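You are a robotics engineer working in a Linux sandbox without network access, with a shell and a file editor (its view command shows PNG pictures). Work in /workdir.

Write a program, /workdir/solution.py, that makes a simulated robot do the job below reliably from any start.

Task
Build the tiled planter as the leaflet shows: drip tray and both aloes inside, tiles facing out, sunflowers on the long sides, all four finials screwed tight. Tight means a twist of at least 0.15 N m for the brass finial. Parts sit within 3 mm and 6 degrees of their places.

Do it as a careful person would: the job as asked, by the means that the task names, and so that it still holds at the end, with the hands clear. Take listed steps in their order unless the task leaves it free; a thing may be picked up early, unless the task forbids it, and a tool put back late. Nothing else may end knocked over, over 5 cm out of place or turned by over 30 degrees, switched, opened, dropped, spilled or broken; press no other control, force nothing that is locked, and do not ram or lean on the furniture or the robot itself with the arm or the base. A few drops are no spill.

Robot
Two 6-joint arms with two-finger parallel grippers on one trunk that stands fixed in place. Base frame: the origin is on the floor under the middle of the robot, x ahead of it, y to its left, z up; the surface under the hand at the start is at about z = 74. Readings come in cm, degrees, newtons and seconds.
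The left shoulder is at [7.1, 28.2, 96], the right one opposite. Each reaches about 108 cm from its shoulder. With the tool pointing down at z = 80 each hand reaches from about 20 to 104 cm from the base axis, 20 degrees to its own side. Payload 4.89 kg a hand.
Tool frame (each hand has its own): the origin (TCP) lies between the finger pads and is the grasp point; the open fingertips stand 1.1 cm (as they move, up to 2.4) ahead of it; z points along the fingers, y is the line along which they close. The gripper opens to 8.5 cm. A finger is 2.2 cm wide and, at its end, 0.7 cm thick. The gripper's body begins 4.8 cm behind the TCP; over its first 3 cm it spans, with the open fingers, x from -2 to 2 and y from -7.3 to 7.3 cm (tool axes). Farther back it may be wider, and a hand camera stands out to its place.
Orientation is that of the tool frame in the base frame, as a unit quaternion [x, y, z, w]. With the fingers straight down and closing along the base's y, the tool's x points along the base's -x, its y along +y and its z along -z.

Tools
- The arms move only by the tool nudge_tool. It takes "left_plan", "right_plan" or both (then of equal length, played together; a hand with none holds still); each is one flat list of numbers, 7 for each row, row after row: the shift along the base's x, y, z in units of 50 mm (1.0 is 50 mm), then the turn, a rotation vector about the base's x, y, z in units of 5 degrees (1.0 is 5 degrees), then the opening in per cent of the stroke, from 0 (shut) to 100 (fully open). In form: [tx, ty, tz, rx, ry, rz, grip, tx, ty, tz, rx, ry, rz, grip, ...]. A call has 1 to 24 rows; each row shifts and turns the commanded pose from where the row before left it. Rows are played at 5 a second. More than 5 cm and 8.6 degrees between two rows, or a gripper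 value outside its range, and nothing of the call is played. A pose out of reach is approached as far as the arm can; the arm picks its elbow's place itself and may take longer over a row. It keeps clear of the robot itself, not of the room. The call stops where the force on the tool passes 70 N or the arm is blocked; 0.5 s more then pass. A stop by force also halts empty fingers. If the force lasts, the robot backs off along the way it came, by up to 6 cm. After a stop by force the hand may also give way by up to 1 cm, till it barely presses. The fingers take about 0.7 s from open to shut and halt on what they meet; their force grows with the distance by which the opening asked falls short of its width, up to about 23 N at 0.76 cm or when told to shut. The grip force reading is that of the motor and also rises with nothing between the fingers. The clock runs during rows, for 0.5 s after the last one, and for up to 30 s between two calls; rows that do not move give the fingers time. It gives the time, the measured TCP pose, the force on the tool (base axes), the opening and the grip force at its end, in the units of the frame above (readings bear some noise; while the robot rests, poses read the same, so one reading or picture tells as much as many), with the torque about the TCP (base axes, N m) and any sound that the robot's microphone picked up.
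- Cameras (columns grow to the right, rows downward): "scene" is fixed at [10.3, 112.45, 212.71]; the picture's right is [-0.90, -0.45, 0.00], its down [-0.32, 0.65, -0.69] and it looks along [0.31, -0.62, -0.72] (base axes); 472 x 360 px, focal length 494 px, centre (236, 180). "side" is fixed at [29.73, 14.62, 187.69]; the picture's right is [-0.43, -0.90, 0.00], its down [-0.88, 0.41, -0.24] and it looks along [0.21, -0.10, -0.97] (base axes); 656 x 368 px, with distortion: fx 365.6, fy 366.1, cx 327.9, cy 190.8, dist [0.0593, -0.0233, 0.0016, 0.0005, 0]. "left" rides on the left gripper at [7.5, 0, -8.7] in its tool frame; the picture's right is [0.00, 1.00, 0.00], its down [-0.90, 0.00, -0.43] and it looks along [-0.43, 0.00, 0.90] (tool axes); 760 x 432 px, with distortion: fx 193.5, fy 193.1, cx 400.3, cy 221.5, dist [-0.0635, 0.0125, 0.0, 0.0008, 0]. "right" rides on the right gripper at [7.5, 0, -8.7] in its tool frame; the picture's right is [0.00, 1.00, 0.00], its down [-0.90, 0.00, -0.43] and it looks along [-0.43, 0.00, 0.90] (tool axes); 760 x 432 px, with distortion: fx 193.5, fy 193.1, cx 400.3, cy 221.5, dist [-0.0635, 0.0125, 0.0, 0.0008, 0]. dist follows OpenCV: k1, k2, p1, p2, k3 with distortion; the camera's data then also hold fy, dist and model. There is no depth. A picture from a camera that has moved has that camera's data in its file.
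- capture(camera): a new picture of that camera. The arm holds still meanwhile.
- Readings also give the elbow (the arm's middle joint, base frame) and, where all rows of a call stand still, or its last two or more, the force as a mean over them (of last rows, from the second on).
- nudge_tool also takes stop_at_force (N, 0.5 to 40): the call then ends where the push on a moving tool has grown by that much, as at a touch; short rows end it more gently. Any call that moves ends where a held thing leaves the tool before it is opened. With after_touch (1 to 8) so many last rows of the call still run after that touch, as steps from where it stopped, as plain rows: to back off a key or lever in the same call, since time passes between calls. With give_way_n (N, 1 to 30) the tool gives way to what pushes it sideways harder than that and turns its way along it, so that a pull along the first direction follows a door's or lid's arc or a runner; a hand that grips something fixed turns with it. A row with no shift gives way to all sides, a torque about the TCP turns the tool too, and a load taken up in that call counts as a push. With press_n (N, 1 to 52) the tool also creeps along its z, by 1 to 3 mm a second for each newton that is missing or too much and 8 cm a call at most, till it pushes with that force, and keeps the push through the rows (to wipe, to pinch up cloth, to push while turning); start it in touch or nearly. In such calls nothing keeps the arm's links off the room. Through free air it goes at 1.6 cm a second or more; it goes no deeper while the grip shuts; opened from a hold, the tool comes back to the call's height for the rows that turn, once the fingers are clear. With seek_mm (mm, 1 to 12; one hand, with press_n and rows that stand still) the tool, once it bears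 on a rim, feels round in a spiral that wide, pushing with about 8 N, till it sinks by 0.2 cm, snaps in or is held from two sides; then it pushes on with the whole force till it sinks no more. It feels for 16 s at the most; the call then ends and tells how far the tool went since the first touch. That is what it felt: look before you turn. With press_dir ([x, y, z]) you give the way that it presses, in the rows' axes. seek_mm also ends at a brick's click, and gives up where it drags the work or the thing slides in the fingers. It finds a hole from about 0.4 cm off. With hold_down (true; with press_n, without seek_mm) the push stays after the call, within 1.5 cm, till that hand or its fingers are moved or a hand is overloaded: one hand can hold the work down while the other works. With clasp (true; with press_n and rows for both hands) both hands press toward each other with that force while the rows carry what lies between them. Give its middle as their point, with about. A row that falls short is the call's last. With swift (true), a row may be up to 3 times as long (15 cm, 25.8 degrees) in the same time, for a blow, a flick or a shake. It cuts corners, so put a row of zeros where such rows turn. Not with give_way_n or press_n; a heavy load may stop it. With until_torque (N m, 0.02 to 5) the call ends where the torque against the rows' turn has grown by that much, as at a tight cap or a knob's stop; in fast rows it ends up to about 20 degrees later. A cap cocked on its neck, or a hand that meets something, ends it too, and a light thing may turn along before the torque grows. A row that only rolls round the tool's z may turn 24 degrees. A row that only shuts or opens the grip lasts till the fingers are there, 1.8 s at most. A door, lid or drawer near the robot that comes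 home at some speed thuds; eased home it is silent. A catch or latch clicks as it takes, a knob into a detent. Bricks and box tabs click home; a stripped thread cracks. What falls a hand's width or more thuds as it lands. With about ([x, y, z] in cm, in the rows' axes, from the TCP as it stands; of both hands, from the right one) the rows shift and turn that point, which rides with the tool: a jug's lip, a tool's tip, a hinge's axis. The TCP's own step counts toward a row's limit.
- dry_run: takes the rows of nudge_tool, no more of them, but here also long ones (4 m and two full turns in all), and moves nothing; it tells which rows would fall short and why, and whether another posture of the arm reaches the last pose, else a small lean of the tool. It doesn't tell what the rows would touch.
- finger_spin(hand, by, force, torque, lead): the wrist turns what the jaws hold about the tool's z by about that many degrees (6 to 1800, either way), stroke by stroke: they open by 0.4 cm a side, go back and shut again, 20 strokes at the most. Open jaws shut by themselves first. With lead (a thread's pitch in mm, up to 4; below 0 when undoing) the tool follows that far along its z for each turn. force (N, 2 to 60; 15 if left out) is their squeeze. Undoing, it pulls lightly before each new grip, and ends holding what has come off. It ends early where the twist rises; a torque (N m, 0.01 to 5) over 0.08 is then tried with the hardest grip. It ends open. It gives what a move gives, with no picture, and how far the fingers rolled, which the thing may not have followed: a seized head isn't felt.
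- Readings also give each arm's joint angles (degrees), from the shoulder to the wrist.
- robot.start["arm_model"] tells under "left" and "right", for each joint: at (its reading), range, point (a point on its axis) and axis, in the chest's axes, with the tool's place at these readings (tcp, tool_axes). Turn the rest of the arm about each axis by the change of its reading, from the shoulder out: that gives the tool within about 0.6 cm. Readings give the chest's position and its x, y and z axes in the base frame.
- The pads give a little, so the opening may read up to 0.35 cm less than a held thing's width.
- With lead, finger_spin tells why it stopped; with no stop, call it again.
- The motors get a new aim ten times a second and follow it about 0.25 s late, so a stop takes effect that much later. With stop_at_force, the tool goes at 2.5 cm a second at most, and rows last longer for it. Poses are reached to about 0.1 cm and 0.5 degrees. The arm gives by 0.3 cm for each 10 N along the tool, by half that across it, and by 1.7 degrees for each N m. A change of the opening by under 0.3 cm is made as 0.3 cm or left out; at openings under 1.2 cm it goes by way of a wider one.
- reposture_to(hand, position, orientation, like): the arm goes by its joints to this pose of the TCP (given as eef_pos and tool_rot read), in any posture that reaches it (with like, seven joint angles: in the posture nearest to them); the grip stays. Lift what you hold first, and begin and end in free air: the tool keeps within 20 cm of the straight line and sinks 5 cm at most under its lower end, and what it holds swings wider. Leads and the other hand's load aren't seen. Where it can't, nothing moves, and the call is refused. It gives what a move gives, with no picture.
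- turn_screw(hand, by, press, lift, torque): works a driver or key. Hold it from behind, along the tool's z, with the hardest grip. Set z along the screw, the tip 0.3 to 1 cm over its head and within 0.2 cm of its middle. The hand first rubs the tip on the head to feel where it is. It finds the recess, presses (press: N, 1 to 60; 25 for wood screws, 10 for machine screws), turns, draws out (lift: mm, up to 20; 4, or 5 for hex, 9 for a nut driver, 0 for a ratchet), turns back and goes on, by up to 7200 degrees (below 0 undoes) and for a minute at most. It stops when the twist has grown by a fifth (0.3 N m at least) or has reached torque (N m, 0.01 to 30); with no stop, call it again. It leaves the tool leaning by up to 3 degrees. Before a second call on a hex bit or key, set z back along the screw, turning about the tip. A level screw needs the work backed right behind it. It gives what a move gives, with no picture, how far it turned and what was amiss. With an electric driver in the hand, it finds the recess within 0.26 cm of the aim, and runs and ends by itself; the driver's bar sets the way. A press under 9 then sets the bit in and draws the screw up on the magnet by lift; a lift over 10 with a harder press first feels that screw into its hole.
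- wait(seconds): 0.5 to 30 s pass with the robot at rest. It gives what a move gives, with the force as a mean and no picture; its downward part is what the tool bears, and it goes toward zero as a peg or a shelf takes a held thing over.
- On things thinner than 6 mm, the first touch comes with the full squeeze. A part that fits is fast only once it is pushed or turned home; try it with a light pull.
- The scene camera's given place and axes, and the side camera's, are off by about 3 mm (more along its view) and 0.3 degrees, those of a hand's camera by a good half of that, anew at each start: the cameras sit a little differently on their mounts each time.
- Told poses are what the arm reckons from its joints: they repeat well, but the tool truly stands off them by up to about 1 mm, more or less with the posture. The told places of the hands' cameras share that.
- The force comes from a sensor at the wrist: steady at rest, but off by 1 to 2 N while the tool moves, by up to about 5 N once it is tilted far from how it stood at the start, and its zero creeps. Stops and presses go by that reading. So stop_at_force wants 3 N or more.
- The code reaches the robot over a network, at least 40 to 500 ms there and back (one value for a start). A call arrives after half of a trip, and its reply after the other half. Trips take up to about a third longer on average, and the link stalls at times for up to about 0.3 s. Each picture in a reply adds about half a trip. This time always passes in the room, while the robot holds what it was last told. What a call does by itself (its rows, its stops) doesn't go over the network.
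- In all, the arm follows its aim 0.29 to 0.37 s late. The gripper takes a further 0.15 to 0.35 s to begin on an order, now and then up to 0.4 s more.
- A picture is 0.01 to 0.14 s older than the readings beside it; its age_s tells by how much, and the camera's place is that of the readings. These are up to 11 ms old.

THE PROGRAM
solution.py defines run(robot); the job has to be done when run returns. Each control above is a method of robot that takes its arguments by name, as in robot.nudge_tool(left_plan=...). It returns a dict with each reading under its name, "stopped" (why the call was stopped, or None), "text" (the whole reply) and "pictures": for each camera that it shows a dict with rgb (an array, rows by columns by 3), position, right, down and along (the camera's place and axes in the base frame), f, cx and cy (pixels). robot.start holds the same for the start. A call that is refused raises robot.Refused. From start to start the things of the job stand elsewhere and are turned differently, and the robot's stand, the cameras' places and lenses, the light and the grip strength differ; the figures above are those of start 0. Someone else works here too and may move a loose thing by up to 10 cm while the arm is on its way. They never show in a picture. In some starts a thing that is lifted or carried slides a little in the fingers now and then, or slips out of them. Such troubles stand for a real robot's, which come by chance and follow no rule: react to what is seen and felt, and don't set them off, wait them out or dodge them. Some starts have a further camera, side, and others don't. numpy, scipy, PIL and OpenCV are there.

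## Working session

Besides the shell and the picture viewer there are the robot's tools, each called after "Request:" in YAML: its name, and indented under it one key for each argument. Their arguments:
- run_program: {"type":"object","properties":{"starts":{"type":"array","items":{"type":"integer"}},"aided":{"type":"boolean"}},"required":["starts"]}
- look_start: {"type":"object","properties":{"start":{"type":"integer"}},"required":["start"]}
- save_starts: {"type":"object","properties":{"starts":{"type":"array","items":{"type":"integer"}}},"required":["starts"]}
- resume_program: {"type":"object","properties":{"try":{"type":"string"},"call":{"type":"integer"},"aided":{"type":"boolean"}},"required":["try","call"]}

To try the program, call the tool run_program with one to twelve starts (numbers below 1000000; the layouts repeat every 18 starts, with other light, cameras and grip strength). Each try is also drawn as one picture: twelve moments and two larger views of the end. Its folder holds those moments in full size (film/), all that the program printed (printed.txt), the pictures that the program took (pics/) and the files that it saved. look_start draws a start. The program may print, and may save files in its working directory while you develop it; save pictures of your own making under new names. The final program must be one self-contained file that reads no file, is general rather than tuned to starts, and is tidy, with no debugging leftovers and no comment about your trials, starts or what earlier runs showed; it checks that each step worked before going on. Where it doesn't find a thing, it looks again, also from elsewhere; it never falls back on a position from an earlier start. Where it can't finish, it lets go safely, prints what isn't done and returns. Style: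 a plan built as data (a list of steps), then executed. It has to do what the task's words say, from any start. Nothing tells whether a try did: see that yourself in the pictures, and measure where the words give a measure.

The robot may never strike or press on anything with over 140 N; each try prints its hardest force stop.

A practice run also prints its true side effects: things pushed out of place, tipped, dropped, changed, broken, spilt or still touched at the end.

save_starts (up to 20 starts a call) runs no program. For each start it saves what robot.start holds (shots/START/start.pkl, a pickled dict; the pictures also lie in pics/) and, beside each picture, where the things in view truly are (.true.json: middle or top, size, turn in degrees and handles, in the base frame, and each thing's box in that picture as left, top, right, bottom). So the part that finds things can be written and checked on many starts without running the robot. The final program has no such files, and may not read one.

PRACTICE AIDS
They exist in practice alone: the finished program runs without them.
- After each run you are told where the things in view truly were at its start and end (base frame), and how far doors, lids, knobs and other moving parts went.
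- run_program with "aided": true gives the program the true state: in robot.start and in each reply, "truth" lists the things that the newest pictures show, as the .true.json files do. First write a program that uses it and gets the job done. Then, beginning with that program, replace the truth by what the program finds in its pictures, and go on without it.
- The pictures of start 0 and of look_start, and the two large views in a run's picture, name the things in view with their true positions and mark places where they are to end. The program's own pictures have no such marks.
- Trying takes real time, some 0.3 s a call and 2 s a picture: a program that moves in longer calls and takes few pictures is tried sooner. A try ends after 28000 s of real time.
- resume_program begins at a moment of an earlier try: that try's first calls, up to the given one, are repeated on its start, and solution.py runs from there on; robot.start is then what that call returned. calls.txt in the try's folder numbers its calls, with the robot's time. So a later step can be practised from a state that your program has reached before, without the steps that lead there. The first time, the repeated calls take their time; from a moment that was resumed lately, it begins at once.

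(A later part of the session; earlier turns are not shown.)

```bash
cd /workdir; cat src/55_seeing*
```

```text
# ---------------------------------------------------------------------------------------------
# Moving about and looking
# ---------------------------------------------------------------------------------------------

# Where each hand looks from first: x, y toward its own side, and yaw toward its own side.
SURVEY = (54, 36, 0), (54, 10, 0), (68, 10, 0), (83, 10, -90), (86, 36, -90), (70, 36, 0)
SECOND_SURVEY = (48, 24, 50), (62, 0, -50), (76, 20, 120), (76, 32, -140), (60, 30, 130)
SURVEY_HEIGHT = 104.0
WHOLE_TABLE = (34, 122), (-78, 64)


class Scout(Planner):
    """Moves the hands clear of everything, and keeps track of the things by their cameras."""

    def look(self, arm):
        idle = self.other(arm)
        view = View(arm.picture(), arm.mount, [arm.fingers, idle.fingers, Body(HOUSING, idle.pose)])
        _dev_look(self, arm, view)  # dev
        return view

    def move(self, arm, poses):
        stopped = arm.play(poses)
        self.check_grip(arm)
        if stopped:
            raise Setback(f"the {arm.name} arm was stopped: {stopped}")

    def check_grip(self, arm):
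        if arm.load and arm.opening < arm.grasp.width - min(0.6 * arm.grasp.width, 0.9):
            thing, arm.load = arm.load, None
            thing.ride(None)
            thing.pose = raised(thing.pose, TABLE - thing.corners[:, 2].min())
            thing.lost = True
            raise Setback(f"the {thing.name} slipped out of the fingers")

    def travel(self, arm, goal, opening=None):
        """Goes to the lowest safe pose above a goal; the other arm goes home first."""
        idle = self.other(arm)
        if np.linalg.norm(idle.aim[:3, 3] - idle.home[:3, 3]) > 2:
            self.fly(idle, idle.home)
        return self.fly(arm, goal, opening)

    def fly(self, arm, goal, opening=None):
        way = self.way(arm, goal, self.terrain(), opening or arm.grip)
        _dev_drop(self, arm, way)  # dev
        if way[0, 2, 3] > arm.aim[2, 3] + 0.3:
            self.move(arm, arm.path(arm.aim, way[0], 2.0)[1:])
        arm.grip = opening or arm.grip
        self.move(arm, way[::-2][::-1])
        return way[-1]

    def look_from(self, point, heading, distance=4.0):
        """A picture of a point from the side of `heading`, taken by the handiest arm that can."""
        terrain, poses = self.terrain(), []
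        for aside in (0, 30, -30, 60, -60):
            for far in (distance, distance - 4, distance - 8):
                spot = point + apply(turn(z=heading + aside), far * X)
                tool = pointing(*spot[:2], TABLE + 14, heading + aside + 180)
                shortfall = terrain.shortfall(apply(tool, gripper(STROKE).skin), 2.0)
                tool = raised(tool, max(shortfall, 0))
                penalty = abs(aside) / 10 + distance - far
                poses += [(penalty + self.comfort(arm, tool[None], terrain, 1)[0]
                           + np.linalg.norm(arm.aim[:3, 3] - spot) / 15, arm, tool)
                          for arm in self.arms if not arm.load]
        cost, arm, tool = min(poses, key=lambda entry: entry[0])
        if np.isinf(cost):
            return []
        self.travel(arm, tool, STROKE)
        return [self.look(arm)]

    def survey(self, stations):
        """The views of each arm from a round of stations."""
        views = {}
        for arm in self.arms:
            for x, y, yaw in stations:
                goal = pointing(x, arm.side * y, SURVEY_HEIGHT, arm.side * yaw)
                if self.tabletop:
                    self.travel(arm, goal, STROKE)
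                else:
                    self.move(arm, arm.path(arm.aim, goal)[1:])
                views[self.look(arm)] = arm
            self.move(arm, arm.path(arm.aim, arm.home)[1:])
        return views

    def find_parts(self):
        """Maps the table, looking again from other places if parts are missing."""
        self.things, self.tabletop = [], None
        for arm in self.arms:
            arm.grip = STROKE
            above = raised(arm.aim, max(SURVEY_HEIGHT - arm.aim[2, 3], 0))
            self.move(arm, arm.path(arm.aim, above))
        second = self.arms[1]
        self.move(second, second.path(second.aim, second.home)[1:])
        self.overview = self.survey(SURVEY)
        board = Board(self.overview, *WHOLE_TABLE)
        self.tabletop, self.things = Tabletop(board), board.find_leaflet()
        for stances, least in ((1, FAIR_FIT), (1, FAINT_FIT), (3, FAINT_FIT)):
            for kind, count in INVENTORY:
                self.things += board.find(kind, count - len(self.of_kind(kind)), self.things,
                                          kind.stances[:stances], self.tabletop, least)
                if kind is TILE and not self.of_kind(RACK) and len(self.of_kind(TILE)) == count:
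                    self.things.append(rack_under(self.of_kind(TILE)))
            self.tabletop.find_clutter(board, self.things)
            missing = [kind.name for kind, count in INVENTORY if len(self.of_kind(kind)) < count]
            if not missing:
                return
            if least == FAIR_FIT:
                self.overview.update(self.survey(SECOND_SURVEY))
        raise Setback(f"not found: {', '.join(missing)}")

    def calibrate(self):
        """Finds how each camera sits on its hand, from views all around one spot."""
        for arm in self.arms[::-1]:
            spot = self.base.middle
            toward = unit((arm.shoulder - spot) * (1, 1, 0))
            spot = spot + toward * max(4 - arm.slack(np.r_[spot[:2], 98]), 0)
            heading = np.degrees(np.arctan2(-toward[1], -toward[0])) + 10 * arm.side
            views = []
            for yaw, height in ((-120, 17), (-40, 23), (40, 17), (120, 23)):
                self.travel(arm, pointing(*spot[:2], TABLE + height, heading - arm.side * yaw))
                views.append(self.look(arm))
            near = [thing for thing in self.things if thing.kind not in (LEAFLET, RACK, ALOE)
                    and np.linalg.norm(thing.middle - spot) < 14 + thing.shape.radius]
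            scores = [fit_resting(thing, views, self.things, 0.3, (10, 4, 2)).score
                      for thing in near]
            note(f"near {[(t.kind.name, round(s, 2)) for t, s in zip(near, scores)]}")  # dev
            near = [thing for thing, score in zip(near, scores) if score > FAIR_FIT - 0.1]
            if self.base not in near:
                self.base.lost = True
                raise Setback("the base is not where it was")
            self.overview.update(dict.fromkeys(views, arm))
            own = [view for view, taker in self.overview.items() if taker is arm]
            fit = Fit([(thing, view) for thing in near for view in views],
                      [Freedom([arm, *own], "mount", [0.17, 0.17, 0.3] + [0.2] * 3)]
                      + [resting_freedom(thing, 0.3) for thing in near], self.things, (5, 3, 2))
            note(f"mount {arm.name} {show(arm.mount)} {fit.score:.2f} {[t.name for t in near]}")  # dev
            if fit.score < FAIR_FIT:
                raise Setback(f"the {arm.name} camera could not be calibrated")
        for thing in self.standing(self.of_kind(LEAFLET)):
            found = self.refit(thing, best_views(thing, self.overview, 4), FAIR_FIT)
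            thing.lost = not found and thing.kind is not RACK
        self.overview.clear()

    def read_tile(self, tile):
        """Looks at the faces of a standing tile till its flower shows."""
        for side, distance in ((-90, 4), (90, 4), (-90, 8), (90, 8)):
            if not tile.motif:
                views = self.look_from(tile.middle, yaw_of(tile.pose) + side, distance)
                for each in self.of_kind(TILE):
                    if not each.motif:
                        read_motif(each, views, self.things)

    def read_tiles(self):
        loose = [tile for tile in self.of_kind(TILE) if not tile.seat]
        for tile in loose:
            self.read_tile(tile)
        motifs = [tile.motif for tile in self.of_kind(TILE)]
        if any(motifs.count(motif) != count for motif, count in MOTIFS.items()):
            for tile in loose:
                tile.lost = not tile.motif
                if motifs.count(tile.motif) > MOTIFS.get(tile.motif, 0):
                    tile.motif = None
            raise Setback("the flowers on the tiles could not be told apart")

    def refit(self, thing, views, least=None):
        """Updates the pose of a thing that rests; tells whether it is there."""
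        if thing is self.base:
            return self.refit_base(views)
        kind, stance, others = thing.kind, stance_of(thing), neighbours(thing, self.things)
        poses = [[about(thing.middle, turn(z=stance.period * k / stance.starts)) @ thing.pose
                  for k in range(stance.starts)]]
        least = least or (FAINT_FIT if kind in (FRAME, RACK) else
                          FAIR_FIT if kind is TRAY else SURE_FIT)
        for offsets, enough in (([0], GOOD_FIT), ([-0.7, 0, 0.7], least)):
            shifts = [shift(x, y) for x, y in lattice(offsets, offsets)]
            results = [best_guess([Thing(kind, by @ pose) for pose in group for by in shifts],
                                  views, others, 0.3, (10, 4, 2)) for group in poses]
            score, best = max(results, key=lambda result: result[0] + 0.04 * (result is results[0]))
            note(f"  refit {thing.name} {show(best.pose)} moved {show(inverse(thing.pose) @ best.pose)} score {score:.2f} {[round(float(r[0]), 2) for r in results[1:] and results]} {_dev_truth(best)}", 2)  # dev
            if score > enough:
                thing.pose = best.pose
                return True
            poses += [[guess.pose for guess in guesses(kind, [other], *thing.middle[:2], 0)]
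                      for other in kind.stances if kind is FINIAL and other is not stance]
        return False

    def refit_base(self, views, without=None):
        """Updates the base's pose from its own edges and those of the parts that it carries."""
        base, before = self.base, self.base.pose
        pairs = [(thing, view) for view in views for thing in [base, *self.riders(base)]
                 if thing.kind not in (ALOE, TRAY) and not thing.misplaced and thing is not without]
        for offsets, enough in (([0], SURE_FIT), ([-0.6, 0, 0.6], FAIR_FIT)):
            results = []
            for x, y in lattice(offsets, offsets):
                base.pose = shift(x, y) @ before
                freedom = resting_freedom(base, 0.25, sway=0.08)
                fit = Fit(pairs, [freedom], self.things, (9, 4, 2), search_grid(freedom))
                results.append((fit.score, *base.middle[:2], yaw_of(base.pose)))
            score, x, y, yaw = max(results)
            base.pose = placed(x, y, TABLE, yaw) if score > enough else before
            note(f"  base {show(base.pose)} moved {show(inverse(before) @ base.pose)} score {score:.2f} support {fit.support:.0f} {_dev_truth(base)}", 2)  # dev
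            if score > enough:
                return True
        return False

    def search(self, thing):
        """Finds a thing that is not where it was: first around that place, then anywhere."""
        kind = self.loaded_kind(thing)
        known = [other for other in self.standing([thing, *self.riders(thing)])
                 if not other.lost and {other.kind.name, kind.name} != {RACK.name, TILE.name}]
        least = FAIR_FIT if thing.kind in (BASE, RACK) else SURE_FIT
        for spot in self.likely_spots(thing, kind, known):
            views = [self.look_around(spot, heading) for heading in (180, 60, -60)]
            reach = 15 + thing.shape.radius
            area = [(max(at - reach, low), min(at + reach, high))
                    for at, (low, high) in zip(spot, WHOLE_TABLE)]
            found = Board(views, *area).find(kind, 1, known, kind.stances, self.tabletop, least)
            if found:
                self.adopt(thing, found[0])
                return
        thing.lost = False
        raise Setback(f"the {thing.name} was not found again")

    def loaded_kind(self, thing):
        """A thing's kind, with the shape that it has together with the parts on it."""
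        parts = [part for part in self.riders(thing) if not part.misplaced]
        if not parts:
            return thing.kind
        shape = Shape([Solid(apply(inverse(thing.pose) @ part.pose, solid.corners), solid.drawn)
                       for part in [thing, *parts] for solid in part.shape.solids])
        tops = {round(part.corners[:, 2].max() - TABLE - 0.3)
                for part in parts if part.kind is not ALOE}
        stance = Stance(np.eye(4), "edges", (0.9, 1.8, *tops), 360)
        return thing.kind._replace(shape=shape, stances=[stance])

    def likely_spots(self, thing, kind, known):
        yield thing.middle
        board = Board(self.survey(SURVEY), *WHOLE_TABLE)
        for candidate in board.find(kind, 3, known, kind.stances, self.tabletop, FAINT_FIT):
            yield candidate.middle

    def adopt(self, thing, found):
        """Takes over the pose at which a lost thing was found."""
        loaded = bool(self.riders(thing))
        thing.ride(None)
        flipped = loaded and abs(wrap(yaw_of(found.pose) - yaw_of(thing.pose))) > 90
        thing.pose = found.pose @ turn(z=180 * flipped)
        thing.seat, thing.misplaced, thing.lost = None, False, False
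        note(f"found {thing.name} at {show(thing.pose)} {_dev_truth(thing)}")  # dev
        if thing is self.base:
            self.reserved = [thing.pose] if loaded else []
        elif thing.kind is TILE and stance_of(thing) is TILE.stances[0]:
            thing.motif = found.motif
            self.read_tile(thing)
        elif thing.kind is TILE and not found.motif:
            thing.pose = thing.pose @ turn(z=180 * (thing.pose[2, 1] < 0))

    def look_around(self, point, heading):
        arm = max(self.arms, key=lambda arm: min(arm.slack(point + 22 * UP), 10)
                  - np.linalg.norm(arm.aim[:3, 3] - point) / 10)
        spot = np.r_[point[:2], TABLE + 24]
        spot[1] = max(spot[1], self.tabletop.wall + 22)
        spot += unit((arm.shoulder - spot) * (1, 1, 0)) * max(2 - arm.slack(spot), 0)
        self.travel(arm, pointing(*spot, heading + 180), STROKE)
        return self.look(arm)
```

```bash
cd /workdir; cat src/60_work*
```

```text
# ---------------------------------------------------------------------------------------------
# Handling the parts
# ---------------------------------------------------------------------------------------------

HOVER = 1.6

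# How far a built-in part may stand off its seat, and how far it is likely to: shifts and turns.
TOLERANCE = 0.3, 0.3, 0.35, 6.0, 6.0, 6.0
SEAT_PLAY = 0.12, 0.12, 0.2, 1.2, 1.2, 3.0

# A post turned by less than SQUARE, and a tray or pot off by less than CENTRED, is left alone.
SQUARE, CENTRED = 2.2, 0.1

# The finials' thread: its length, its pitch in mm, and the twist in N m that it is tightened to.
THREAD_LENGTH, THREAD_PITCH, TWIST = 0.65, 1.0, 0.22

# Shifts along a tile, shifts across it, and turns, each tried to both sides.
TILE_PROBES = [(0, 0.13, 0), (0.11, 0, 0), (0.11, 0.14, 0), (-0.11, 0.14, 0), (0, 0.28, 0),
               (0, 0, 1.4), (0, 0.44, 0)]


def probes(place, left):
    """The shifts and turns to try with a part that has stopped `left` above its place."""
    if place.kind is TILE:
        return [side * np.array(probe) for probe in TILE_PROBES for side in SIDES]
    if place.kind is POST and left < TRAY_HEIGHT + 0.4:
        return [(*0.12 * np.sign(place.offset[:2, 3]), yaw) for yaw in (0, 8, -8)]
    return []


class Builder(Scout):
    """Carries out the steps of the plan."""

    def take(self, thing, goal, detour):
        """Picks a thing up; returns the place on its way to the goal that this grasp serves."""
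        leg = None
        for _ in range(8):
            if thing.lost:
                self.search(thing)
            leg = leg or self.route(thing, goal, detour)
            if not leg.pick:
                thing.lost = not thing.seat
                raise Setback(f"there is no way to bring the {thing.name} to its place")
            arm, hand = leg.pick.arm, leg.pick.hand
            self.pending = thing, leg.pick
            note(f"take {thing.name} {show(thing.pose)} {arm.name} lean {lean_of(thing.pose @ hand):.0f} cost {leg.cost:.1f} to {show(leg.place.pose)}")  # dev
            expected = thing.pose @ hand
            hover = self.travel(arm, expected, leg.pick.opening)
            if thing.seat:
                self.check_on(self.base, arm)
            elif not self.refit(thing, [self.look(arm)]):
                thing.lost, leg = True, None
                continue
            off, turned_by = distances(expected, thing.pose @ hand)
            change = max(off / 0.2, turned_by / (7 if thing.kind is FINIAL else 2.5))
            if change < 1:
                self.grasp(thing, leg.pick, hover)
                return leg.place
            if change > 2:
                leg = None
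        raise Setback(f"the {thing.name} could not be located well enough")

    def grasp(self, thing, option, hover):
        arm, tool = option.arm, thing.pose @ option.hand
        arm.settle(level_with(tool, hover))
        if arm.lower(tool, 0.6, TOUCH) > 0.2:
            thing.lost = not thing.seat
            raise Setback(f"the fingers met something on their way to the {thing.name}")
        arm.set_grip(0.0)
        if thing.kind is FINIAL and option.grasp.rough and _CFG.get("askew"): _CFG["askew"] -= 1; note("ASKEW")  # dev
        note(f"  grasp opening {arm.opening} of {option.grasp.width} err {show(inverse(tool) @ arm.pose)} F {arm.reading('ft_force')}", 2)  # dev
        if abs(arm.opening - option.grasp.width) > 0.3:
            arm.set_grip(option.opening)
            thing.lost = not thing.seat
            raise Setback(f"the fingers missed the {thing.name}")
        error = inverse(arm.pose) @ tool
        arm.load, arm.grasp = thing, option.grasp
        thing.carrier, thing.seat, thing.misplaced = arm, None, False
        thing.offset = (shift(error[0, 3], 0, error[2, 3]) @ turn(y=rotation_vector(error)[1])
                        @ inverse(option.grasp.pose))

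    def check_on(self, thing, arm):
        if not self.refit(thing, [self.look(arm)]):
            thing.lost = True
            raise Setback(f"the {thing.name} is not where it was")

    def put_option(self, arm, place):
        options = self.options(place, self.terrain(), release_opening, place.entry + 2,
                               [arm.grasp], [arm])
        return next(iter(options.values()), None)

    def line_up(self, arm, place):
        """Carries the load over a place; returns the tool's pose that puts it right there, and the
        height above that at which it is let go."""
        option = None
        for _ in range(5):
            option = self.put_option(arm, place) or option
            if not option:
                raise Setback(f"the {arm.load.name} can't be set down as it is held")
            alike = option.hand @ inverse(arm.grasp.pose)
            expected = place.pose @ alike @ inverse(arm.load.offset)
            self.travel(arm, expected)
            if place.carrier:
                self.check_on(place.carrier, arm)
            tool = place.pose @ alike @ inverse(arm.load.offset)
            off, turned_by = distances(expected, tool)
            if off < 0.25 and turned_by < 2:
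                return tool, option.drop
        raise Setback(f"the {arm.load.name} could not be lined up")

    def insert(self, arm, place):
        """Lowers the load into a place, feeling for the way in if it lands on an edge."""
        tool, drop = self.line_up(arm, place)
        if not place.entry:
            arm.lower(raised(tool, drop - 0.15), 2.5, TOUCH)
            return
        arm.settle(raised(tool, place.entry + HOVER))
        tool, mouth = raised(tool, drop), tool[2, 3] + place.entry
        enough = min(0.45 * place.entry, 0.3 if place.kind is FRAME else 0.6)
        before, left = np.inf, self.sink(arm, tool, mouth)
        while enough < left < before - 0.2 and not probes(place, left):
            arm.play([arm.aim] * 3, press_n=6, seek_mm=3, press_dir=[0, 0, -1])
            note(f"  seek {arm.link.readings['stopped']} lateral {(arm.pose - tool)[:3, 3].round(2)}")  # dev
            before, left = left, self.sink(arm, tool, mouth)
        origin = tool if place.kind is TILE else arm.aim
        for x, y, yaw in probes(place, left):
            if left > enough:
                beside = place.pose @ placed(x, y, 0, yaw) @ inverse(place.pose) @ origin
                arm.glide(raised(arm.aim, 0.7))
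                arm.glide(level_with(beside, arm.aim), 0.1, stop_at_force=PUSH)
                note(f"  probe {x} {y} {yaw}", 2)  # dev
                left = self.sink(arm, tool, mouth)
                if abs(yaw) > SQUARE:
                    arm.glide(level_with(origin, arm.aim), stop_at_force=PUSH)
        if left > max(enough, min(0.4 * place.entry, 2.5)):
            raise Setback(f"the {arm.load.name} does not go in")

    def sink(self, arm, tool, mouth):
        """Lowers the load gently past the mouth and then firmly on; returns the height left."""
        inside = max(tool[2, 3], mouth - 0.45)
        if arm.aim[2, 3] > inside + 0.3:
            arm.lower(raised(arm.aim, inside - arm.aim[2, 3]), 1.2, TOUCH)
        if arm.aim[2, 3] < inside + 0.2:
            arm.lower(raised(arm.aim, tool[2, 3] - arm.aim[2, 3] - 0.15), 0.6, PUSH)
        self.check_grip(arm)
        left = arm.pose[2, 3] - tool[2, 3]
        note(f"  insert {arm.load.name} left {left:.2f} lateral {(arm.pose - tool)[:2, 3].round(2)} F {arm.reading('ft_force')} {_dev_truth(arm.load)}", 1 if left > 0.3 else 2)  # dev
        return left

    def release(self, arm, place):
        arm.set_grip(release_opening(arm.grasp))
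        thing, arm.load, self.pending = arm.load, None, None
        thing.carrier, thing.seat = place.seat and self.base, place.seat
        thing.pose = place.pose
        thing.last_hold = Option(0, arm, arm.grasp, inverse(place.pose) @ arm.aim, arm.grip, 0)

    def bring(self, thing, goal, detour=False):
        """Moves a thing till it is held at a goal, and returns the arm that holds it there."""
        for _ in range(4):
            place = self.take(thing, goal, detour)
            arm = thing.carrier
            self.insert(arm, place)
            if place is goal:
                return arm
            self.release(arm, place)
            if detour:
                return None
        raise Setback(f"the {thing.name} could not be brought to its place")

    def set_down(self, arm):
        """Puts whatever a hand holds on a free place."""
        thing = arm.load
        here = Place(thing.kind, placed(*thing.pose[:2, 3], TABLE, yaw_of(thing.pose)))
        if thing is self.base:
            arm.lower(raised(arm.aim, -2.0), 2.0, PUSH)
            self.release(arm, here)
            return
        stations = itertools.islice(self.stations(thing, here, self.terrain()), 200)
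        place = next((place for place in stations if self.put_option(arm, place)), None)
        if not place:
            raise Setback(f"there is no room to put the {thing.name} down")
        self.insert(arm, place)
        thing.lost = not self.refit(thing, self.leave(arm, place))

    def recover(self):
        """Notes the grasp that has failed, empties the hands, and finds what is lost."""
        if self.pending:
            (thing, option), self.pending = self.pending, None
            thing.failures.append(option)
        for arm in self.arms:
            if arm.load:
                self.set_down(arm)
        for thing in self.things:
            if thing.lost:
                self.search(thing)

    def place_of(self, seat):
        return Place(seat.kind, seat.pose, self.base, seat.entry, seat.drop, seat.lean, seat)

    def prepare_site(self):
        """Clears a place that the hands can reach, and slides the base there."""
        self.reserved = self.site()
        site = Place(BASE, self.reserved[-1])
        for thing in self.standing([self.base]):
            if thing.kind.grasps and self.intrudes(thing, self.reserved):
                goal = self.place_of(next(seat for seat in SEATS if seat.kind is thing.kind))
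                goal.carrier = site
                self.bring(thing, goal, detour=True)
        if np.linalg.norm(site.corners - self.base.corners, axis=1).max() > 1:
            self.take(self.base, site, False)
            arm = self.base.carrier
            sweep = self.sweep(self.base.pose, site.pose, 20)
            tools = [raised(pose, SLIDE_HEIGHT) @ inverse(self.base.offset) for pose in sweep]
            self.move(arm, arm.path(arm.aim, tools[0], 0.2)[1:])
            self.move(arm, tools)
            arm.lower(raised(arm.aim, -SLIDE_HEIGHT), SLIDE_HEIGHT, PUSH)
            self.release(arm, site)
            self.fly(arm, raised(arm.aim, 8), STROKE)
            self.base.lost = not self.refit_base([self.look(arm)])
            if self.base.lost or np.linalg.norm(self.base.middle - site.middle) > 1.0:
                raise Setback("the base did not arrive at its site")
        self.reserved = [self.base.pose]

    def supply(self, seat):
        """The loose part that is easiest to bring to a seat."""
        if seat.motif:
            self.read_tiles()
        place = self.place_of(seat)
        loose = [thing for thing in self.of_kind(seat.kind)
                 if thing.seat is None and thing.motif == seat.motif]
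        return min(loose, key=lambda thing: min(self.direct(thing, place).cost, 40)
                   + np.linalg.norm(thing.middle - place.middle) / 20)

    def occupant(self, seat):
        return next((thing for thing in self.things if thing.seat is seat), None)

    def fit_part(self, seat):
        if not self.reserved:
            self.prepare_site()
        thing, place, views = self.occupant(seat), self.place_of(seat), []
        if thing and thing.misplaced:
            self.bring(thing, place, detour=True)
        if not self.occupant(seat):
            thing = self.supply(seat)
            views = self.leave(self.bring(thing, place), place)
        if seat.kind not in (TRAY, ALOE) or not self.centre(thing):
            self.confirm(thing, views)
        if _CFG.get("redo") and thing.kind.name in _CFG["redo"]: _CFG["redo"].remove(thing.kind.name); thing.misplaced = True; raise Setback("dev redo")  # dev

    def centre(self, thing):
        """Nudges a part that has play in its seat to the middle, holding it as it was put there;
        tells whether it is then seen there."""
        place = self.place_of(thing.seat)
        for _ in range(3):
            sides = [self.misfit(thing, self.look_from(thing.middle, yaw_of(thing.pose) + side))
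                     for side in (90, 180, 270, 0)]
            errors = [error for error in sides if error is not None]
            x, y, z, _, _, yaw = np.median(errors, axis=0) if len(errors) > 2 else [np.inf] * 6
            note(f"  centre {thing.name} {x:.2f} {y:.2f} {yaw:.1f} of {len(errors)}", 2)  # dev
            if np.hypot(x, y) > 2 * TOLERANCE[0] or z > TOLERANCE[2]:
                break
            if np.hypot(x, y) < CENTRED and abs(yaw) < SQUARE / 3:
                return True
            hold, arm = thing.last_hold, thing.last_hold.arm
            hover = self.travel(arm, thing.pose @ hold.hand, hold.opening)
            self.check_on(self.base, arm)
            self.grasp(thing, hold, hover)
            tool = place.pose @ inverse(placed(x, y, 0, yaw)) @ hold.hand
            arm.glide(raised(arm.aim, 0.2))
            arm.settle(raised(tool, 0.2))
            arm.lower(raised(tool, -0.1), 0.3, TOUCH)
            self.release(arm, place)
        return False

    def leave(self, arm, place):
        """Lets a part go in its place, and returns a view of it from just above."""
        self.release(arm, place)
        self.fly(arm, raised(arm.aim, 2), max(arm.grip, 5.0))
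        return [self.look(arm)]

    def square_posts(self):
        """Pinches straight the posts that the tiles have turned on their rods."""
        for post in self.of_kind(POST):
            place = Place(POST, post.seat.pose, self.base, seat=post.seat)
            options = self.options(place, self.terrain([post]), approach_opening, 4, SQUARING)
            for option in sorted(options.values(), key=lambda option: option.cost)[:1] * 3:
                arm = option.arm
                hover = self.travel(arm, place.pose @ option.hand, option.opening)
                error = self.misfit(post, [self.look(arm)])
                if error is None or abs(error[5]) < SQUARE:
                    break
                note(f"square post {show(post.offset)} by {error[5]:.1f} cost {option.cost:.1f}")  # dev
                self.grasp(post, option, hover)
                self.release(arm, place)
            else:
                self.confirm(post, [])

    def screw_on(self, seat):
        start = self.place_of(seat._replace(pose=raised(seat.pose, THREAD_LENGTH)))
        finial, views = self.occupant(seat), []
        if finial and finial.misplaced:
            self.unscrew(finial, start)
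        if not self.occupant(seat):
            finial = self.supply(seat)
            arm = self.bring(finial, start)
            tight = "torque asked for" in self.spin(arm, 1)
            if _CFG.get("twist"): note("TWIST " + str(arm.command("finger_spin", hand=arm.name, by=90, force=15, lead=1.0, torque=0.15)) + arm.link.readings["text"][-400:])  # dev
            views = self.leave(arm, self.place_of(seat))
            finial.misplaced = not tight
            if _CFG.pop("unscrew", 0): finial.misplaced = True  # dev
        self.confirm(finial, views)
        if finial.misplaced:
            raise Setback("the finial did not come tight")

    def spin(self, arm, sense):
        """Turns the finial in a hand down or up its thread, and returns why that ended."""
        torque = TWIST if sense > 0 else 3 * TWIST
        for _ in range(6):
            stopped = arm.command("finger_spin", hand=arm.name, by=720 * sense, force=15,
                                  lead=THREAD_PITCH * sense, torque=torque)
            note(f"  spin {stopped} z {arm.pose[2, 3] - self.base.pose[2, 3]:.2f}")  # dev
            if stopped:
                break
        return stopped or ""

    def unscrew(self, finial, start):
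        """Takes a finial off its rod again, and sets it down."""
        place = self.place_of(finial.seat)
        self.take(finial, start, False)
        arm = finial.carrier
        self.spin(arm, -1)
        arm.set_grip(0.0)
        self.check_grip(arm)
        if arm.glide(raised(arm.aim, 0.8), 0.15, stop_at_force=TOUCH):
            self.release(arm, place)
            finial.misplaced = True
            raise Setback("the finial does not come off")
        self.set_down(arm)

    def misfit(self, thing, views):
        """How a built-in part stands off its seat, as a shift and a turn; None if it isn't seen."""
        if not self.refit_base(views, thing):
            return None
        seated, results = thing.offset, []
        axes = shift(*apply(seated, thing.shape.middle))
        for height in (0.0, 0.6, 1.2, 2.0):
            thing.offset = raised(seated, height)
            freedom = Freedom([thing], "offset", SEAT_PLAY, raised(axes, height))
            fit = Fit([(thing, view) for view in views], [freedom], neighbours(thing, self.things),
                      (6, 3, 2))
            results.append((fit.score - 0.04 * bool(height), thing.offset))
        score, offset = max(results, key=lambda result: result[0])
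        error, thing.offset = inverse(axes) @ offset @ inverse(seated) @ axes, seated
        note(f"  misfit {thing.name} {show(error)} score {[round(float(r[0]), 2) for r in results]} support {fit.support:.0f} {_dev_truth(thing)}", 2)  # dev
        return np.r_[error[:3, 3], rotation_vector(error)] if score > FAIR_FIT else None

    def confirm(self, thing, views):
        """Checks in new pictures, from more sides if need be, that a part sits in its seat."""
        seat = thing.seat
        outward = apply(turn(z=yaw_of(self.base.pose)), seat.pose[:3, 3] * (1, 4, 0) - 0.1 * X)
        heading = yaw_of(thing.pose) - 90 if seat.motif else np.degrees(np.arctan2(*outward[1::-1]))
        for aside in (0, 50, -50, 180):
            if aside or seat.motif or not views:
                views += self.look_from(thing.middle, heading + aside)
            error = self.misfit(thing, views)
            if error is not None and seat.motif:
                shares, seen = paint_shares(thing.pose, views, neighbours(thing, self.things))
                note(f"  paint {shares.round(2)} seen {seen:.2f}", 2)  # dev
                if seen > 0.7 and dict(zip(MOTIFS, shares))[seat.motif] < 0.12:
                    thing.motif, thing.misplaced = None, True
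                    raise Setback(f"the tile does not show a {seat.motif}")
            if error is not None and (abs(error) < TOLERANCE).all():
                return
        if error is None:
            thing.lost = self.refit_base(views, thing)
            self.base.lost = not thing.lost
            raise Setback(f"the {thing.name} is not to be seen in its place")
        thing.offset, thing.misplaced = shift(*error[:3]) @ thing.offset, True
        raise Setback(f"the {thing.name} does not sit right")

    def stand_clear(self):
        for arm in self.arms:
            self.fly(arm, arm.home)

    def give_up(self):
        """Sets down what the hands hold, if need be right where they are, and stands clear."""
        for arm in self.arms:
            with contextlib.suppress(*TROUBLES):
                if arm.load:
                    self.set_down(arm)
            with contextlib.suppress(*TROUBLES):
                if arm.load:
                    arm.lower(raised(arm.aim, TABLE - arm.load.corners[:, 2].min()), 2.0, TOUCH)
                    self.release(arm, Place(arm.load.kind, arm.load.pose))
        with contextlib.suppress(*TROUBLES):
            if self.tabletop:
                self.stand_clear()
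```

```bash
cd /workdir; cat src/50_planning*
```

```text
# ---------------------------------------------------------------------------------------------
# Planning: the hands come and go from above, so a map of heights tells what is in their way
# ---------------------------------------------------------------------------------------------

MAX_LEAN = 57.0
MARGIN_COSTS = {0.05: 6.0, 0.2: 3.0, 0.5: 1.2, 1.0: 0.0}
TRAVEL_MARGIN, SLIP_ROOM, CRUISE = 1.5, 1.0, 14.0
PICK_RISE = 9.0
SLIDE_HEIGHT = 0.6


def approach_opening(grasp):
    return round(min(grasp.width + max(1.7, 0.4 * grasp.width), STROKE), 1)


def release_opening(grasp):
    return round(np.clip(1.19 * grasp.width, 1.3, STROKE), 1)


def taut(values):
    """A string drawn tight over the values."""
    values = np.array(values, float)
    for _ in range(len(values) ** 2):
        values[1:-1] = np.maximum(values[1:-1], (values[:-2] + values[2:]) / 2)
    return values


class Terrain:
    """The heights of some bodies and of the table's clutter."""

    STEP = CELL / 2

    def __init__(self, tabletop, bodies):
        self.origin, self.wall = tabletop.origin, tabletop.wall
        self.heights = tabletop.clutter.repeat(2, 0).repeat(2, 1)
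        self.widened = {}
        for body in bodies:
            for solid in body.shape.solids:
                self._add(solid, body.pose)

    def cells(self, points, pool=1):
        cells = ((points[..., :2] - self.origin) / self.STEP + 0.5).astype(int)
        return np.moveaxis(np.clip(cells, 0, np.subtract(self.heights.shape, 1)) // pool, -1, 0)

    def _add(self, solid, pose):
        corners = self.cells(apply(pose, solid.corners))
        rows, columns = (np.arange(min(cells), max(cells) + 1) for cells in corners)
        planes = solid.planes @ inverse(pose)
        slopes = np.where(abs(planes[:, 2]) < 1e-3, 1e-3, planes[:, 2])
        spots = self.origin + lattice(rows, columns) * self.STEP
        levels = -(spots @ planes[:, :2].T + planes[:, 3]) / slopes
        top = levels[:, slopes > 0].min(1)
        top[top < levels[:, slopes < 0].max(1)] = 0
        patch = self.heights[rows[0]:rows[-1] + 1, columns[0]:columns[-1] + 1]
        patch[:] = np.maximum(patch, top.reshape(patch.shape))

    def shortfall(self, points, margin):
        """How much higher each row of points must be to keep a margin from everything."""
        pool = max(1, int(margin))
        if margin not in self.widened:
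            size = 2 * int(round(margin / self.STEP / pool)) + 1
            coarse = ndimage.maximum_filter(self.heights, pool, origin=-(pool // 2))[::pool, ::pool]
            wide = cv2.dilate(coarse, cv2.getStructuringElement(cv2.MORPH_ELLIPSE, (size, size)))
            self.widened[margin] = np.maximum(wide + 0.7 * min(margin, 1.5), TABLE + 0.06)
        return (self.widened[margin][tuple(self.cells(points, pool))] - points[..., 2]).max(-1)

    def hindrance(self, posture, tools):
        """For an arm's links and its hand's housing: the shortfall, and the reach into the wall."""
        housing = apply_each(tools, HOUSING.skin[::4])
        shortfall = np.maximum(self.shortfall(posture.links - LINK_RADIUS * UP, LINK_RADIUS),
                               self.shortfall(housing - 0.5 * UP, TRAVEL_MARGIN))
        rightmost = np.minimum(posture.links[..., 1].min(1) - LINK_RADIUS,
                               housing[..., 1].min(1) - 4)
        return shortfall, self.wall - rightmost

    def is_free(self, shape, poses, margin):
        """Whether a shape has room on the table at each of some poses."""
        points = apply_each(np.array(poses), shape.skin)
        points[..., 2] = TABLE + 0.1
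        return self.shortfall(points, margin) < 0


class Place(Body):
    """Where a thing is to go. It is guided over the last `entry` of its way down, it is let go at
    a height within the range `drop`, as the hand has room, and the hand leans by `lean` at most."""

    def __init__(self, kind, pose, carrier=None, entry=0.0, drop=(0, 0), lean=MAX_LEAN, seat=None):
        super().__init__(kind.shape, pose, carrier)
        self.kind, self.entry, self.drop, self.lean, self.seat = kind, entry, drop, lean, seat


# How an arm can hold a thing at some pose: `hand` is the tool's pose in the thing's axes.
Option = namedtuple("Option", "cost arm grasp hand opening drop")

# One pick and place.
Leg = namedtuple("Leg", "cost pick place")


class Planner:
    """Knows where the things are, and works out how to move them."""

    def __init__(self, arms):
        self.arms = arms
        self.things = []
        self.tabletop = None
        self.overview = {}
        self.reserved = []
        self.pending = None

    def of_kind(self, kind):
        return [thing for thing in self.things if thing.kind is kind]

    @property
    def base(self):
        return self.of_kind(BASE)[0]

    def standing(self, without=()):
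        loads = [arm.load for arm in self.arms]
        return [thing for thing in self.things if thing not in without and thing not in loads]

    def riders(self, carrier):
        return [thing for thing in self.things if thing.carrier is carrier]

    def terrain(self, without=()):
        return Terrain(self.tabletop, self.standing(without))

    def other(self, arm):
        return next(other for other in self.arms if other is not arm)

    def comfort(self, arm, tools, terrain, rise):
        """The cost of an arm's posture at tool poses and up to `rise` above, inf if impossible."""
        low, high = arm.posture(tools), arm.posture(raised(tools, rise))
        shortfall, overhang = terrain.hindrance(low, tools)
        idle = self.other(arm)
        parked = np.vstack([idle.posture(idle.home).links[0], apply(idle.home, HOUSING.skin[::40]),
                            apply(idle.home, gripper(STROKE).corners),
                            idle.shoulder + lattice([10], [0, 14 * idle.side], [-5, 5, 15])])
        apart = cKDTree(parked).query(high.links)[0].min(1)
        cost = (np.maximum(high.stretch - 76, 0) / 2 + np.maximum(24 - apart, 0) / 3
                + (low.roll / 130) ** 2)
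        usable = low.possible & high.possible & (shortfall < 0) & (overhang < 0) & (apart > 14)
        return np.where(usable, cost, np.inf)

    def options(self, place, terrain, opening, rise, grasps=None, arms=None):
        """The best way for each arm and each grasp to hold a thing at a place."""
        options, (least, most) = {}, place.drop
        for number, grasp in enumerate(grasps or place.kind.grasps):
            hands = np.array(place.kind.turns) @ grasp.pose
            hands = hands[lean_of(place.pose @ hands) < place.lean]
            if not len(hands) or (place.seat and grasp.rough):
                continue
            tools = place.pose @ hands
            comforts = {arm: self.comfort(arm, tools, terrain, rise) for arm in arms or self.arms}
            usable = np.isfinite(np.min(list(comforts.values()), axis=0))
            points = apply_each(tools[usable], gripper(opening(grasp)).skin)
            costs, drops = np.full(len(tools), np.inf), np.zeros(len(tools))
            for margin, penalty in MARGIN_COSTS.items():
                drop = np.full(len(tools), np.inf)
                drop[usable] = np.maximum(terrain.shortfall(points, margin), least)
                cost = np.where(drop <= most, penalty + 4 * (drop - least), np.inf)
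                drops[cost < costs] = drop[cost < costs]
                costs = np.minimum(costs, cost)
            costs += grasp.cost + lean_of(tools) / 15 + 2 * np.maximum(-tools[:, 2, 0], 0)
            for arm, comfort in comforts.items():
                best = np.argmin(costs + comfort)
                if np.isfinite(costs[best] + comfort[best]):
                    options[arm, number] = Option(costs[best] + comfort[best], arm, grasp,
                                                  hands[best], opening(grasp), drops[best])
        return options

    def picks(self, thing, terrain):
        """The ways to pick a thing up, in a tight spot with the fingers barely open. Those that
        have failed, and their arms, count as worse."""
        place = Place(thing.kind, thing.pose)
        options = (self.options(place, terrain, approach_opening, PICK_RISE)
                   or self.options(place, terrain, release_opening, PICK_RISE))
        if _CFG.get("askew") and thing.kind is FINIAL and thing.pose[2, 2] < 0.5 and self.riders(self.base): options = {k: o for k, o in options.items() if o.grasp.rough and abs(abs(o.grasp.pose[2, 1]) - (1, 0.707)[_CFG["askew"] % 2]) < 0.1} or options  # dev
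        return {key: option._replace(cost=option.cost + sum(
            1.5 + 4 * (failed.grasp is option.grasp) for failed in thing.failures
            if failed.arm is option.arm)) for key, option in options.items()}

    def stations(self, thing, goal, terrain):
        """Free places to set a thing down on its way to a goal, the handiest first."""
        kind = thing.kind
        upright = stance_of(thing).pose[2, 2] > 0.9
        stances = [stance for stance in kind.stances[:2] if stance.pose[2, 2] > 0.9 or not upright]
        if kind is TILE:
            stances = stances[1:]
            yield from self.empty_slots(thing)
        spots = lattice(np.arange(42, 96, 2.0), np.arange(-52, 54, 2.0), [TABLE + 0.1])
        crowding = sum(terrain.shortfall(spots[:, None], margin) > 0 for margin in (4.0, 6.0, 9.0))
        effort = (0.5 * np.linalg.norm(spots - thing.middle, axis=1) + 9 * crowding
                  + 0.5 * np.linalg.norm(spots - goal.middle, axis=1))
        effort[terrain.shortfall(spots[:, None], 3.0) > 0] = np.inf
        effort[self.tabletop.room(spots) < 4] = np.inf
        while np.isfinite(effort).any():
            spot = spots[effort.argmin()]
            effort[np.linalg.norm(spots - spot, axis=1) < 5] = np.inf
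            for stance in stances:
                for yaw in np.arange(0, max(stance.period, 1), 90):
                    place = Place(kind, resting(*spot[:2], yaw_of(goal.pose) + yaw, stance))
                    if (self.tabletop.room(place.corners).min() > 2
                            and terrain.is_free(kind.shape, [place.pose], 2.0)[0]
                            and not self.intrudes(place, self.reserved)):
                        yield place

    def empty_slots(self, tile):
        for rack in self.of_kind(RACK):
            for x in SLOTS:
                for yaw in (90, -90):
                    place = Place(TILE, placed(x, 0, RACK_FLOOR, yaw), rack, entry=1.8)
                    if all(np.linalg.norm(other.middle - place.middle) > 2.5
                           for other in self.of_kind(TILE) if other is not tile):
                        yield place

    @staticmethod
    def join(picks, place, puts):
        """The cheapest leg to a place, given the options at both ends."""
        legs = [Leg(pick.cost + puts[key].cost, pick, place)
                for key, pick in picks.items() if key in puts]
        return min(legs, key=lambda leg: leg.cost, default=Leg(np.inf, None, place))

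    @staticmethod
    def sweep(start, goal, count=9):
        """The poses of a thing that slides evenly from start to goal."""
        way, twist = goal[:3, 3] - start[:3, 3], rotation_vector(goal @ inverse(start))
        return [shift(*share * way) @ about(start[:3, 3], turn(*share * twist)) @ start
                for share in np.linspace(0, 1, count)]

    def direct(self, thing, goal):
        terrain = self.terrain([thing])
        puts = self.options(goal, terrain, release_opening, goal.entry + 2)
        return self.join(self.picks(thing, terrain), goal, puts)

    def route(self, thing, goal, detour=False):
        """The first leg of the way to a goal; with `detour` the way must lead over a station."""
        terrain = self.terrain([thing])
        picks = self.picks(thing, terrain)
        puts = self.options(goal, terrain, release_opening, goal.entry + 2)
        direct = self.join(picks, goal, puts)
        if not picks or not puts or (direct.pick and not detour) or thing is self.base:
            return direct
        firsts, lasts, routes = [], [], []
        for count, station in enumerate(itertools.islice(self.stations(thing, goal, terrain), 120)):
            options = self.options(station, terrain, approach_opening, PICK_RISE)
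            first = self.join(picks, station, options)
            last = self.join(options, goal, puts)
            firsts += [(first, options)] if first.pick else []
            lasts += [(station, options, last.cost)] if last.pick else []
            if first.pick and last.pick:
                routes.append(first._replace(cost=first.cost + last.cost + 0.05 * count))
            if len(routes) > 3:
                break
        for rank, (first, options) in enumerate([] if routes else firsts[:30]):
            for station, others, cost in lasts[:10]:
                between = self.join(options, station, others)
                routes.append(first._replace(cost=first.cost + between.cost + cost + 0.1 * rank))
        return min((leg for leg in routes if np.isfinite(leg.cost)), key=lambda leg: leg.cost,
                   default=Leg(np.inf, None, goal))

    @staticmethod
    def gaps(body, poses):
        """How far a body is, seen from above, from the base at each of some poses."""
        hull = cv2.convexHull(np.float32(body.corners[:, :2]))[:, 0]
        hull = cv2.approxPolyDP(hull, 0.15, True)[:, 0]
        rim = np.vstack([np.linspace(a, b, 2 + int(np.linalg.norm(b - a) / 1.5))
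                         for a, b in zip(hull, np.roll(hull, 1, 0))])
        poses = np.reshape(poses, (-1, 4, 4))
        local = (rim - poses[:, None, :2, 3]) @ poses[:, :2, :2]
        beyond = abs(local) - BASE.shape.corners[:, :2].max(0)
        return np.linalg.norm(np.maximum(beyond, 0), axis=-1).min(1)

    def intrudes(self, body, sweep):
        """Whether a body is in the way of the base, which slides along `sweep` to be built on."""
        gaps = self.gaps(body, sweep)
        return len(gaps) and (gaps.min() < 0.9 or gaps[-1] < (6.0 if body.kind is FINIAL else 1.3))

    def site(self):
        """Where to build: the hand by the rack must reach all rods, and the other the middle."""
        base, rack = self.base, self.of_kind(RACK)[0]
        near, far = sorted(self.arms, key=lambda arm: np.linalg.norm(arm.shoulder - rack.middle))
        steps = lattice(*[np.arange(-24, 24.1, 1.5)] * 2, np.arange(-90, 91, 10))
        poses = np.tile(np.eye(4), (len(steps), 1, 1))
        yaws = steps[:, 2:] + yaw_of(base.pose)
        poses[:, :3, :3] = Rotation.from_euler("z", yaws, degrees=True).as_matrix()
        poses[:, :3, 3] = np.r_[base.pose[:2, 3], TABLE] + steps * (1, 1, 0)
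        rods = np.array([(x, y, ROD_TOP + POST_HEIGHT + 1) for x, y in RODS])
        usable = ((near.slack(apply_each(poses, rods)).min(1) > 0.5)
                  & (far.slack(poses[:, :3, 3] + 20 * UP) > 0.5)
                  & (self.tabletop.room(apply_each(poses, BASE.shape.corners[:8])).min(1) > 2))
        for thing in self.of_kind(RACK) + self.of_kind(LEAFLET):
            usable[usable] = self.gaps(thing, poses[usable]) > 1.3
        efforts = np.hypot(*steps.T[:2]) + abs(steps[:, 2]) / 12 + 8 * steps.any(1)
        movable = [thing for thing in self.things
                   if thing.kind not in (BASE, RACK, LEAFLET, TILE)]
        prices = {thing: (4 if thing.kind is FINIAL else 7 + thing.shape.radius)
                  if self.picks(thing, self.terrain([thing])) else 100 for thing in movable}
        for thing in movable:
            efforts[usable] += prices[thing] * (self.gaps(thing, poses[usable]) < 1.3) * 0.99
        best = np.inf, [base.pose]
        for index in np.flatnonzero(usable)[np.argsort(efforts[usable])][:400]:
            sweep = self.sweep(base.pose, poses[index])
            cost = (np.hypot(*steps[index, :2]) + abs(steps[index, 2]) / 12 + 8 * steps[index].any()
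                    + sum(prices.get(thing, np.inf) for thing in self.standing([base])
                          if self.intrudes(thing, sweep)))
            best = min(best, (cost, sweep), key=lambda entry: entry[0])
            if efforts[index] > best[0]:
                break
        note(f"site {show(base.pose)} -> {show(best[1][-1])} cost {best[0]:.1f}")  # dev
        return best[1]

    def way(self, arm, goal, terrain, opening):
        """Poses from above where the arm is to above a goal, clear of everything. Away from its
        ends the way also clears any part that may have been moved since it was seen."""
        tools = arm.path(arm.aim, goal, 1.5)
        ends = np.linalg.norm(tools[:, None, :2, 3] - tools[[0, -1], :2, 3], axis=-1).min(1)
        floor = TABLE + np.minimum(TRAVEL_MARGIN + 1.2 * ends, CRUISE)
        points = np.vstack([gripper(round(max(width, arm.opening * bool(arm.load)), 1)).skin[::2]
                            for width in (arm.opening, opening)])
        if arm.load:
            load = apply(arm.load.offset, arm.load.shape.skin)
            points = np.vstack([points, load, load - SLIP_ROOM * goal[2, :3]])
        points = np.vstack([points, [0, 0, fingertip(opening)]])
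        for window in (3, 1, 1, 1):
            posture = arm.posture(tools)
            shortfall, overhang = terrain.hindrance(posture, tools)
            off_wall = taut(np.maximum(overhang, 0))[:, None] * Y
            drawn_in = taut(np.maximum(posture.stretch - MAX_STRETCH, 0))[:, None] * posture.ahead
            tools[1:-1, :3, 3] += (off_wall - drawn_in)[1:-1]
            moved = apply_each(tools, points)
            shortfall = np.max([shortfall, terrain.shortfall(moved, TRAVEL_MARGIN),
                                TABLE + TRAVEL_MARGIN - moved[..., 2].min(1)], axis=0)
            needed = np.maximum(ndimage.maximum_filter1d(tools[:, 2, 3] + shortfall, window),
                                tools[:, 2, 3] + floor - moved[..., 2].min(1))
            tools[:, 2, 3] = taut(np.maximum(needed, tools[:, 2, 3]))
        return tools
```

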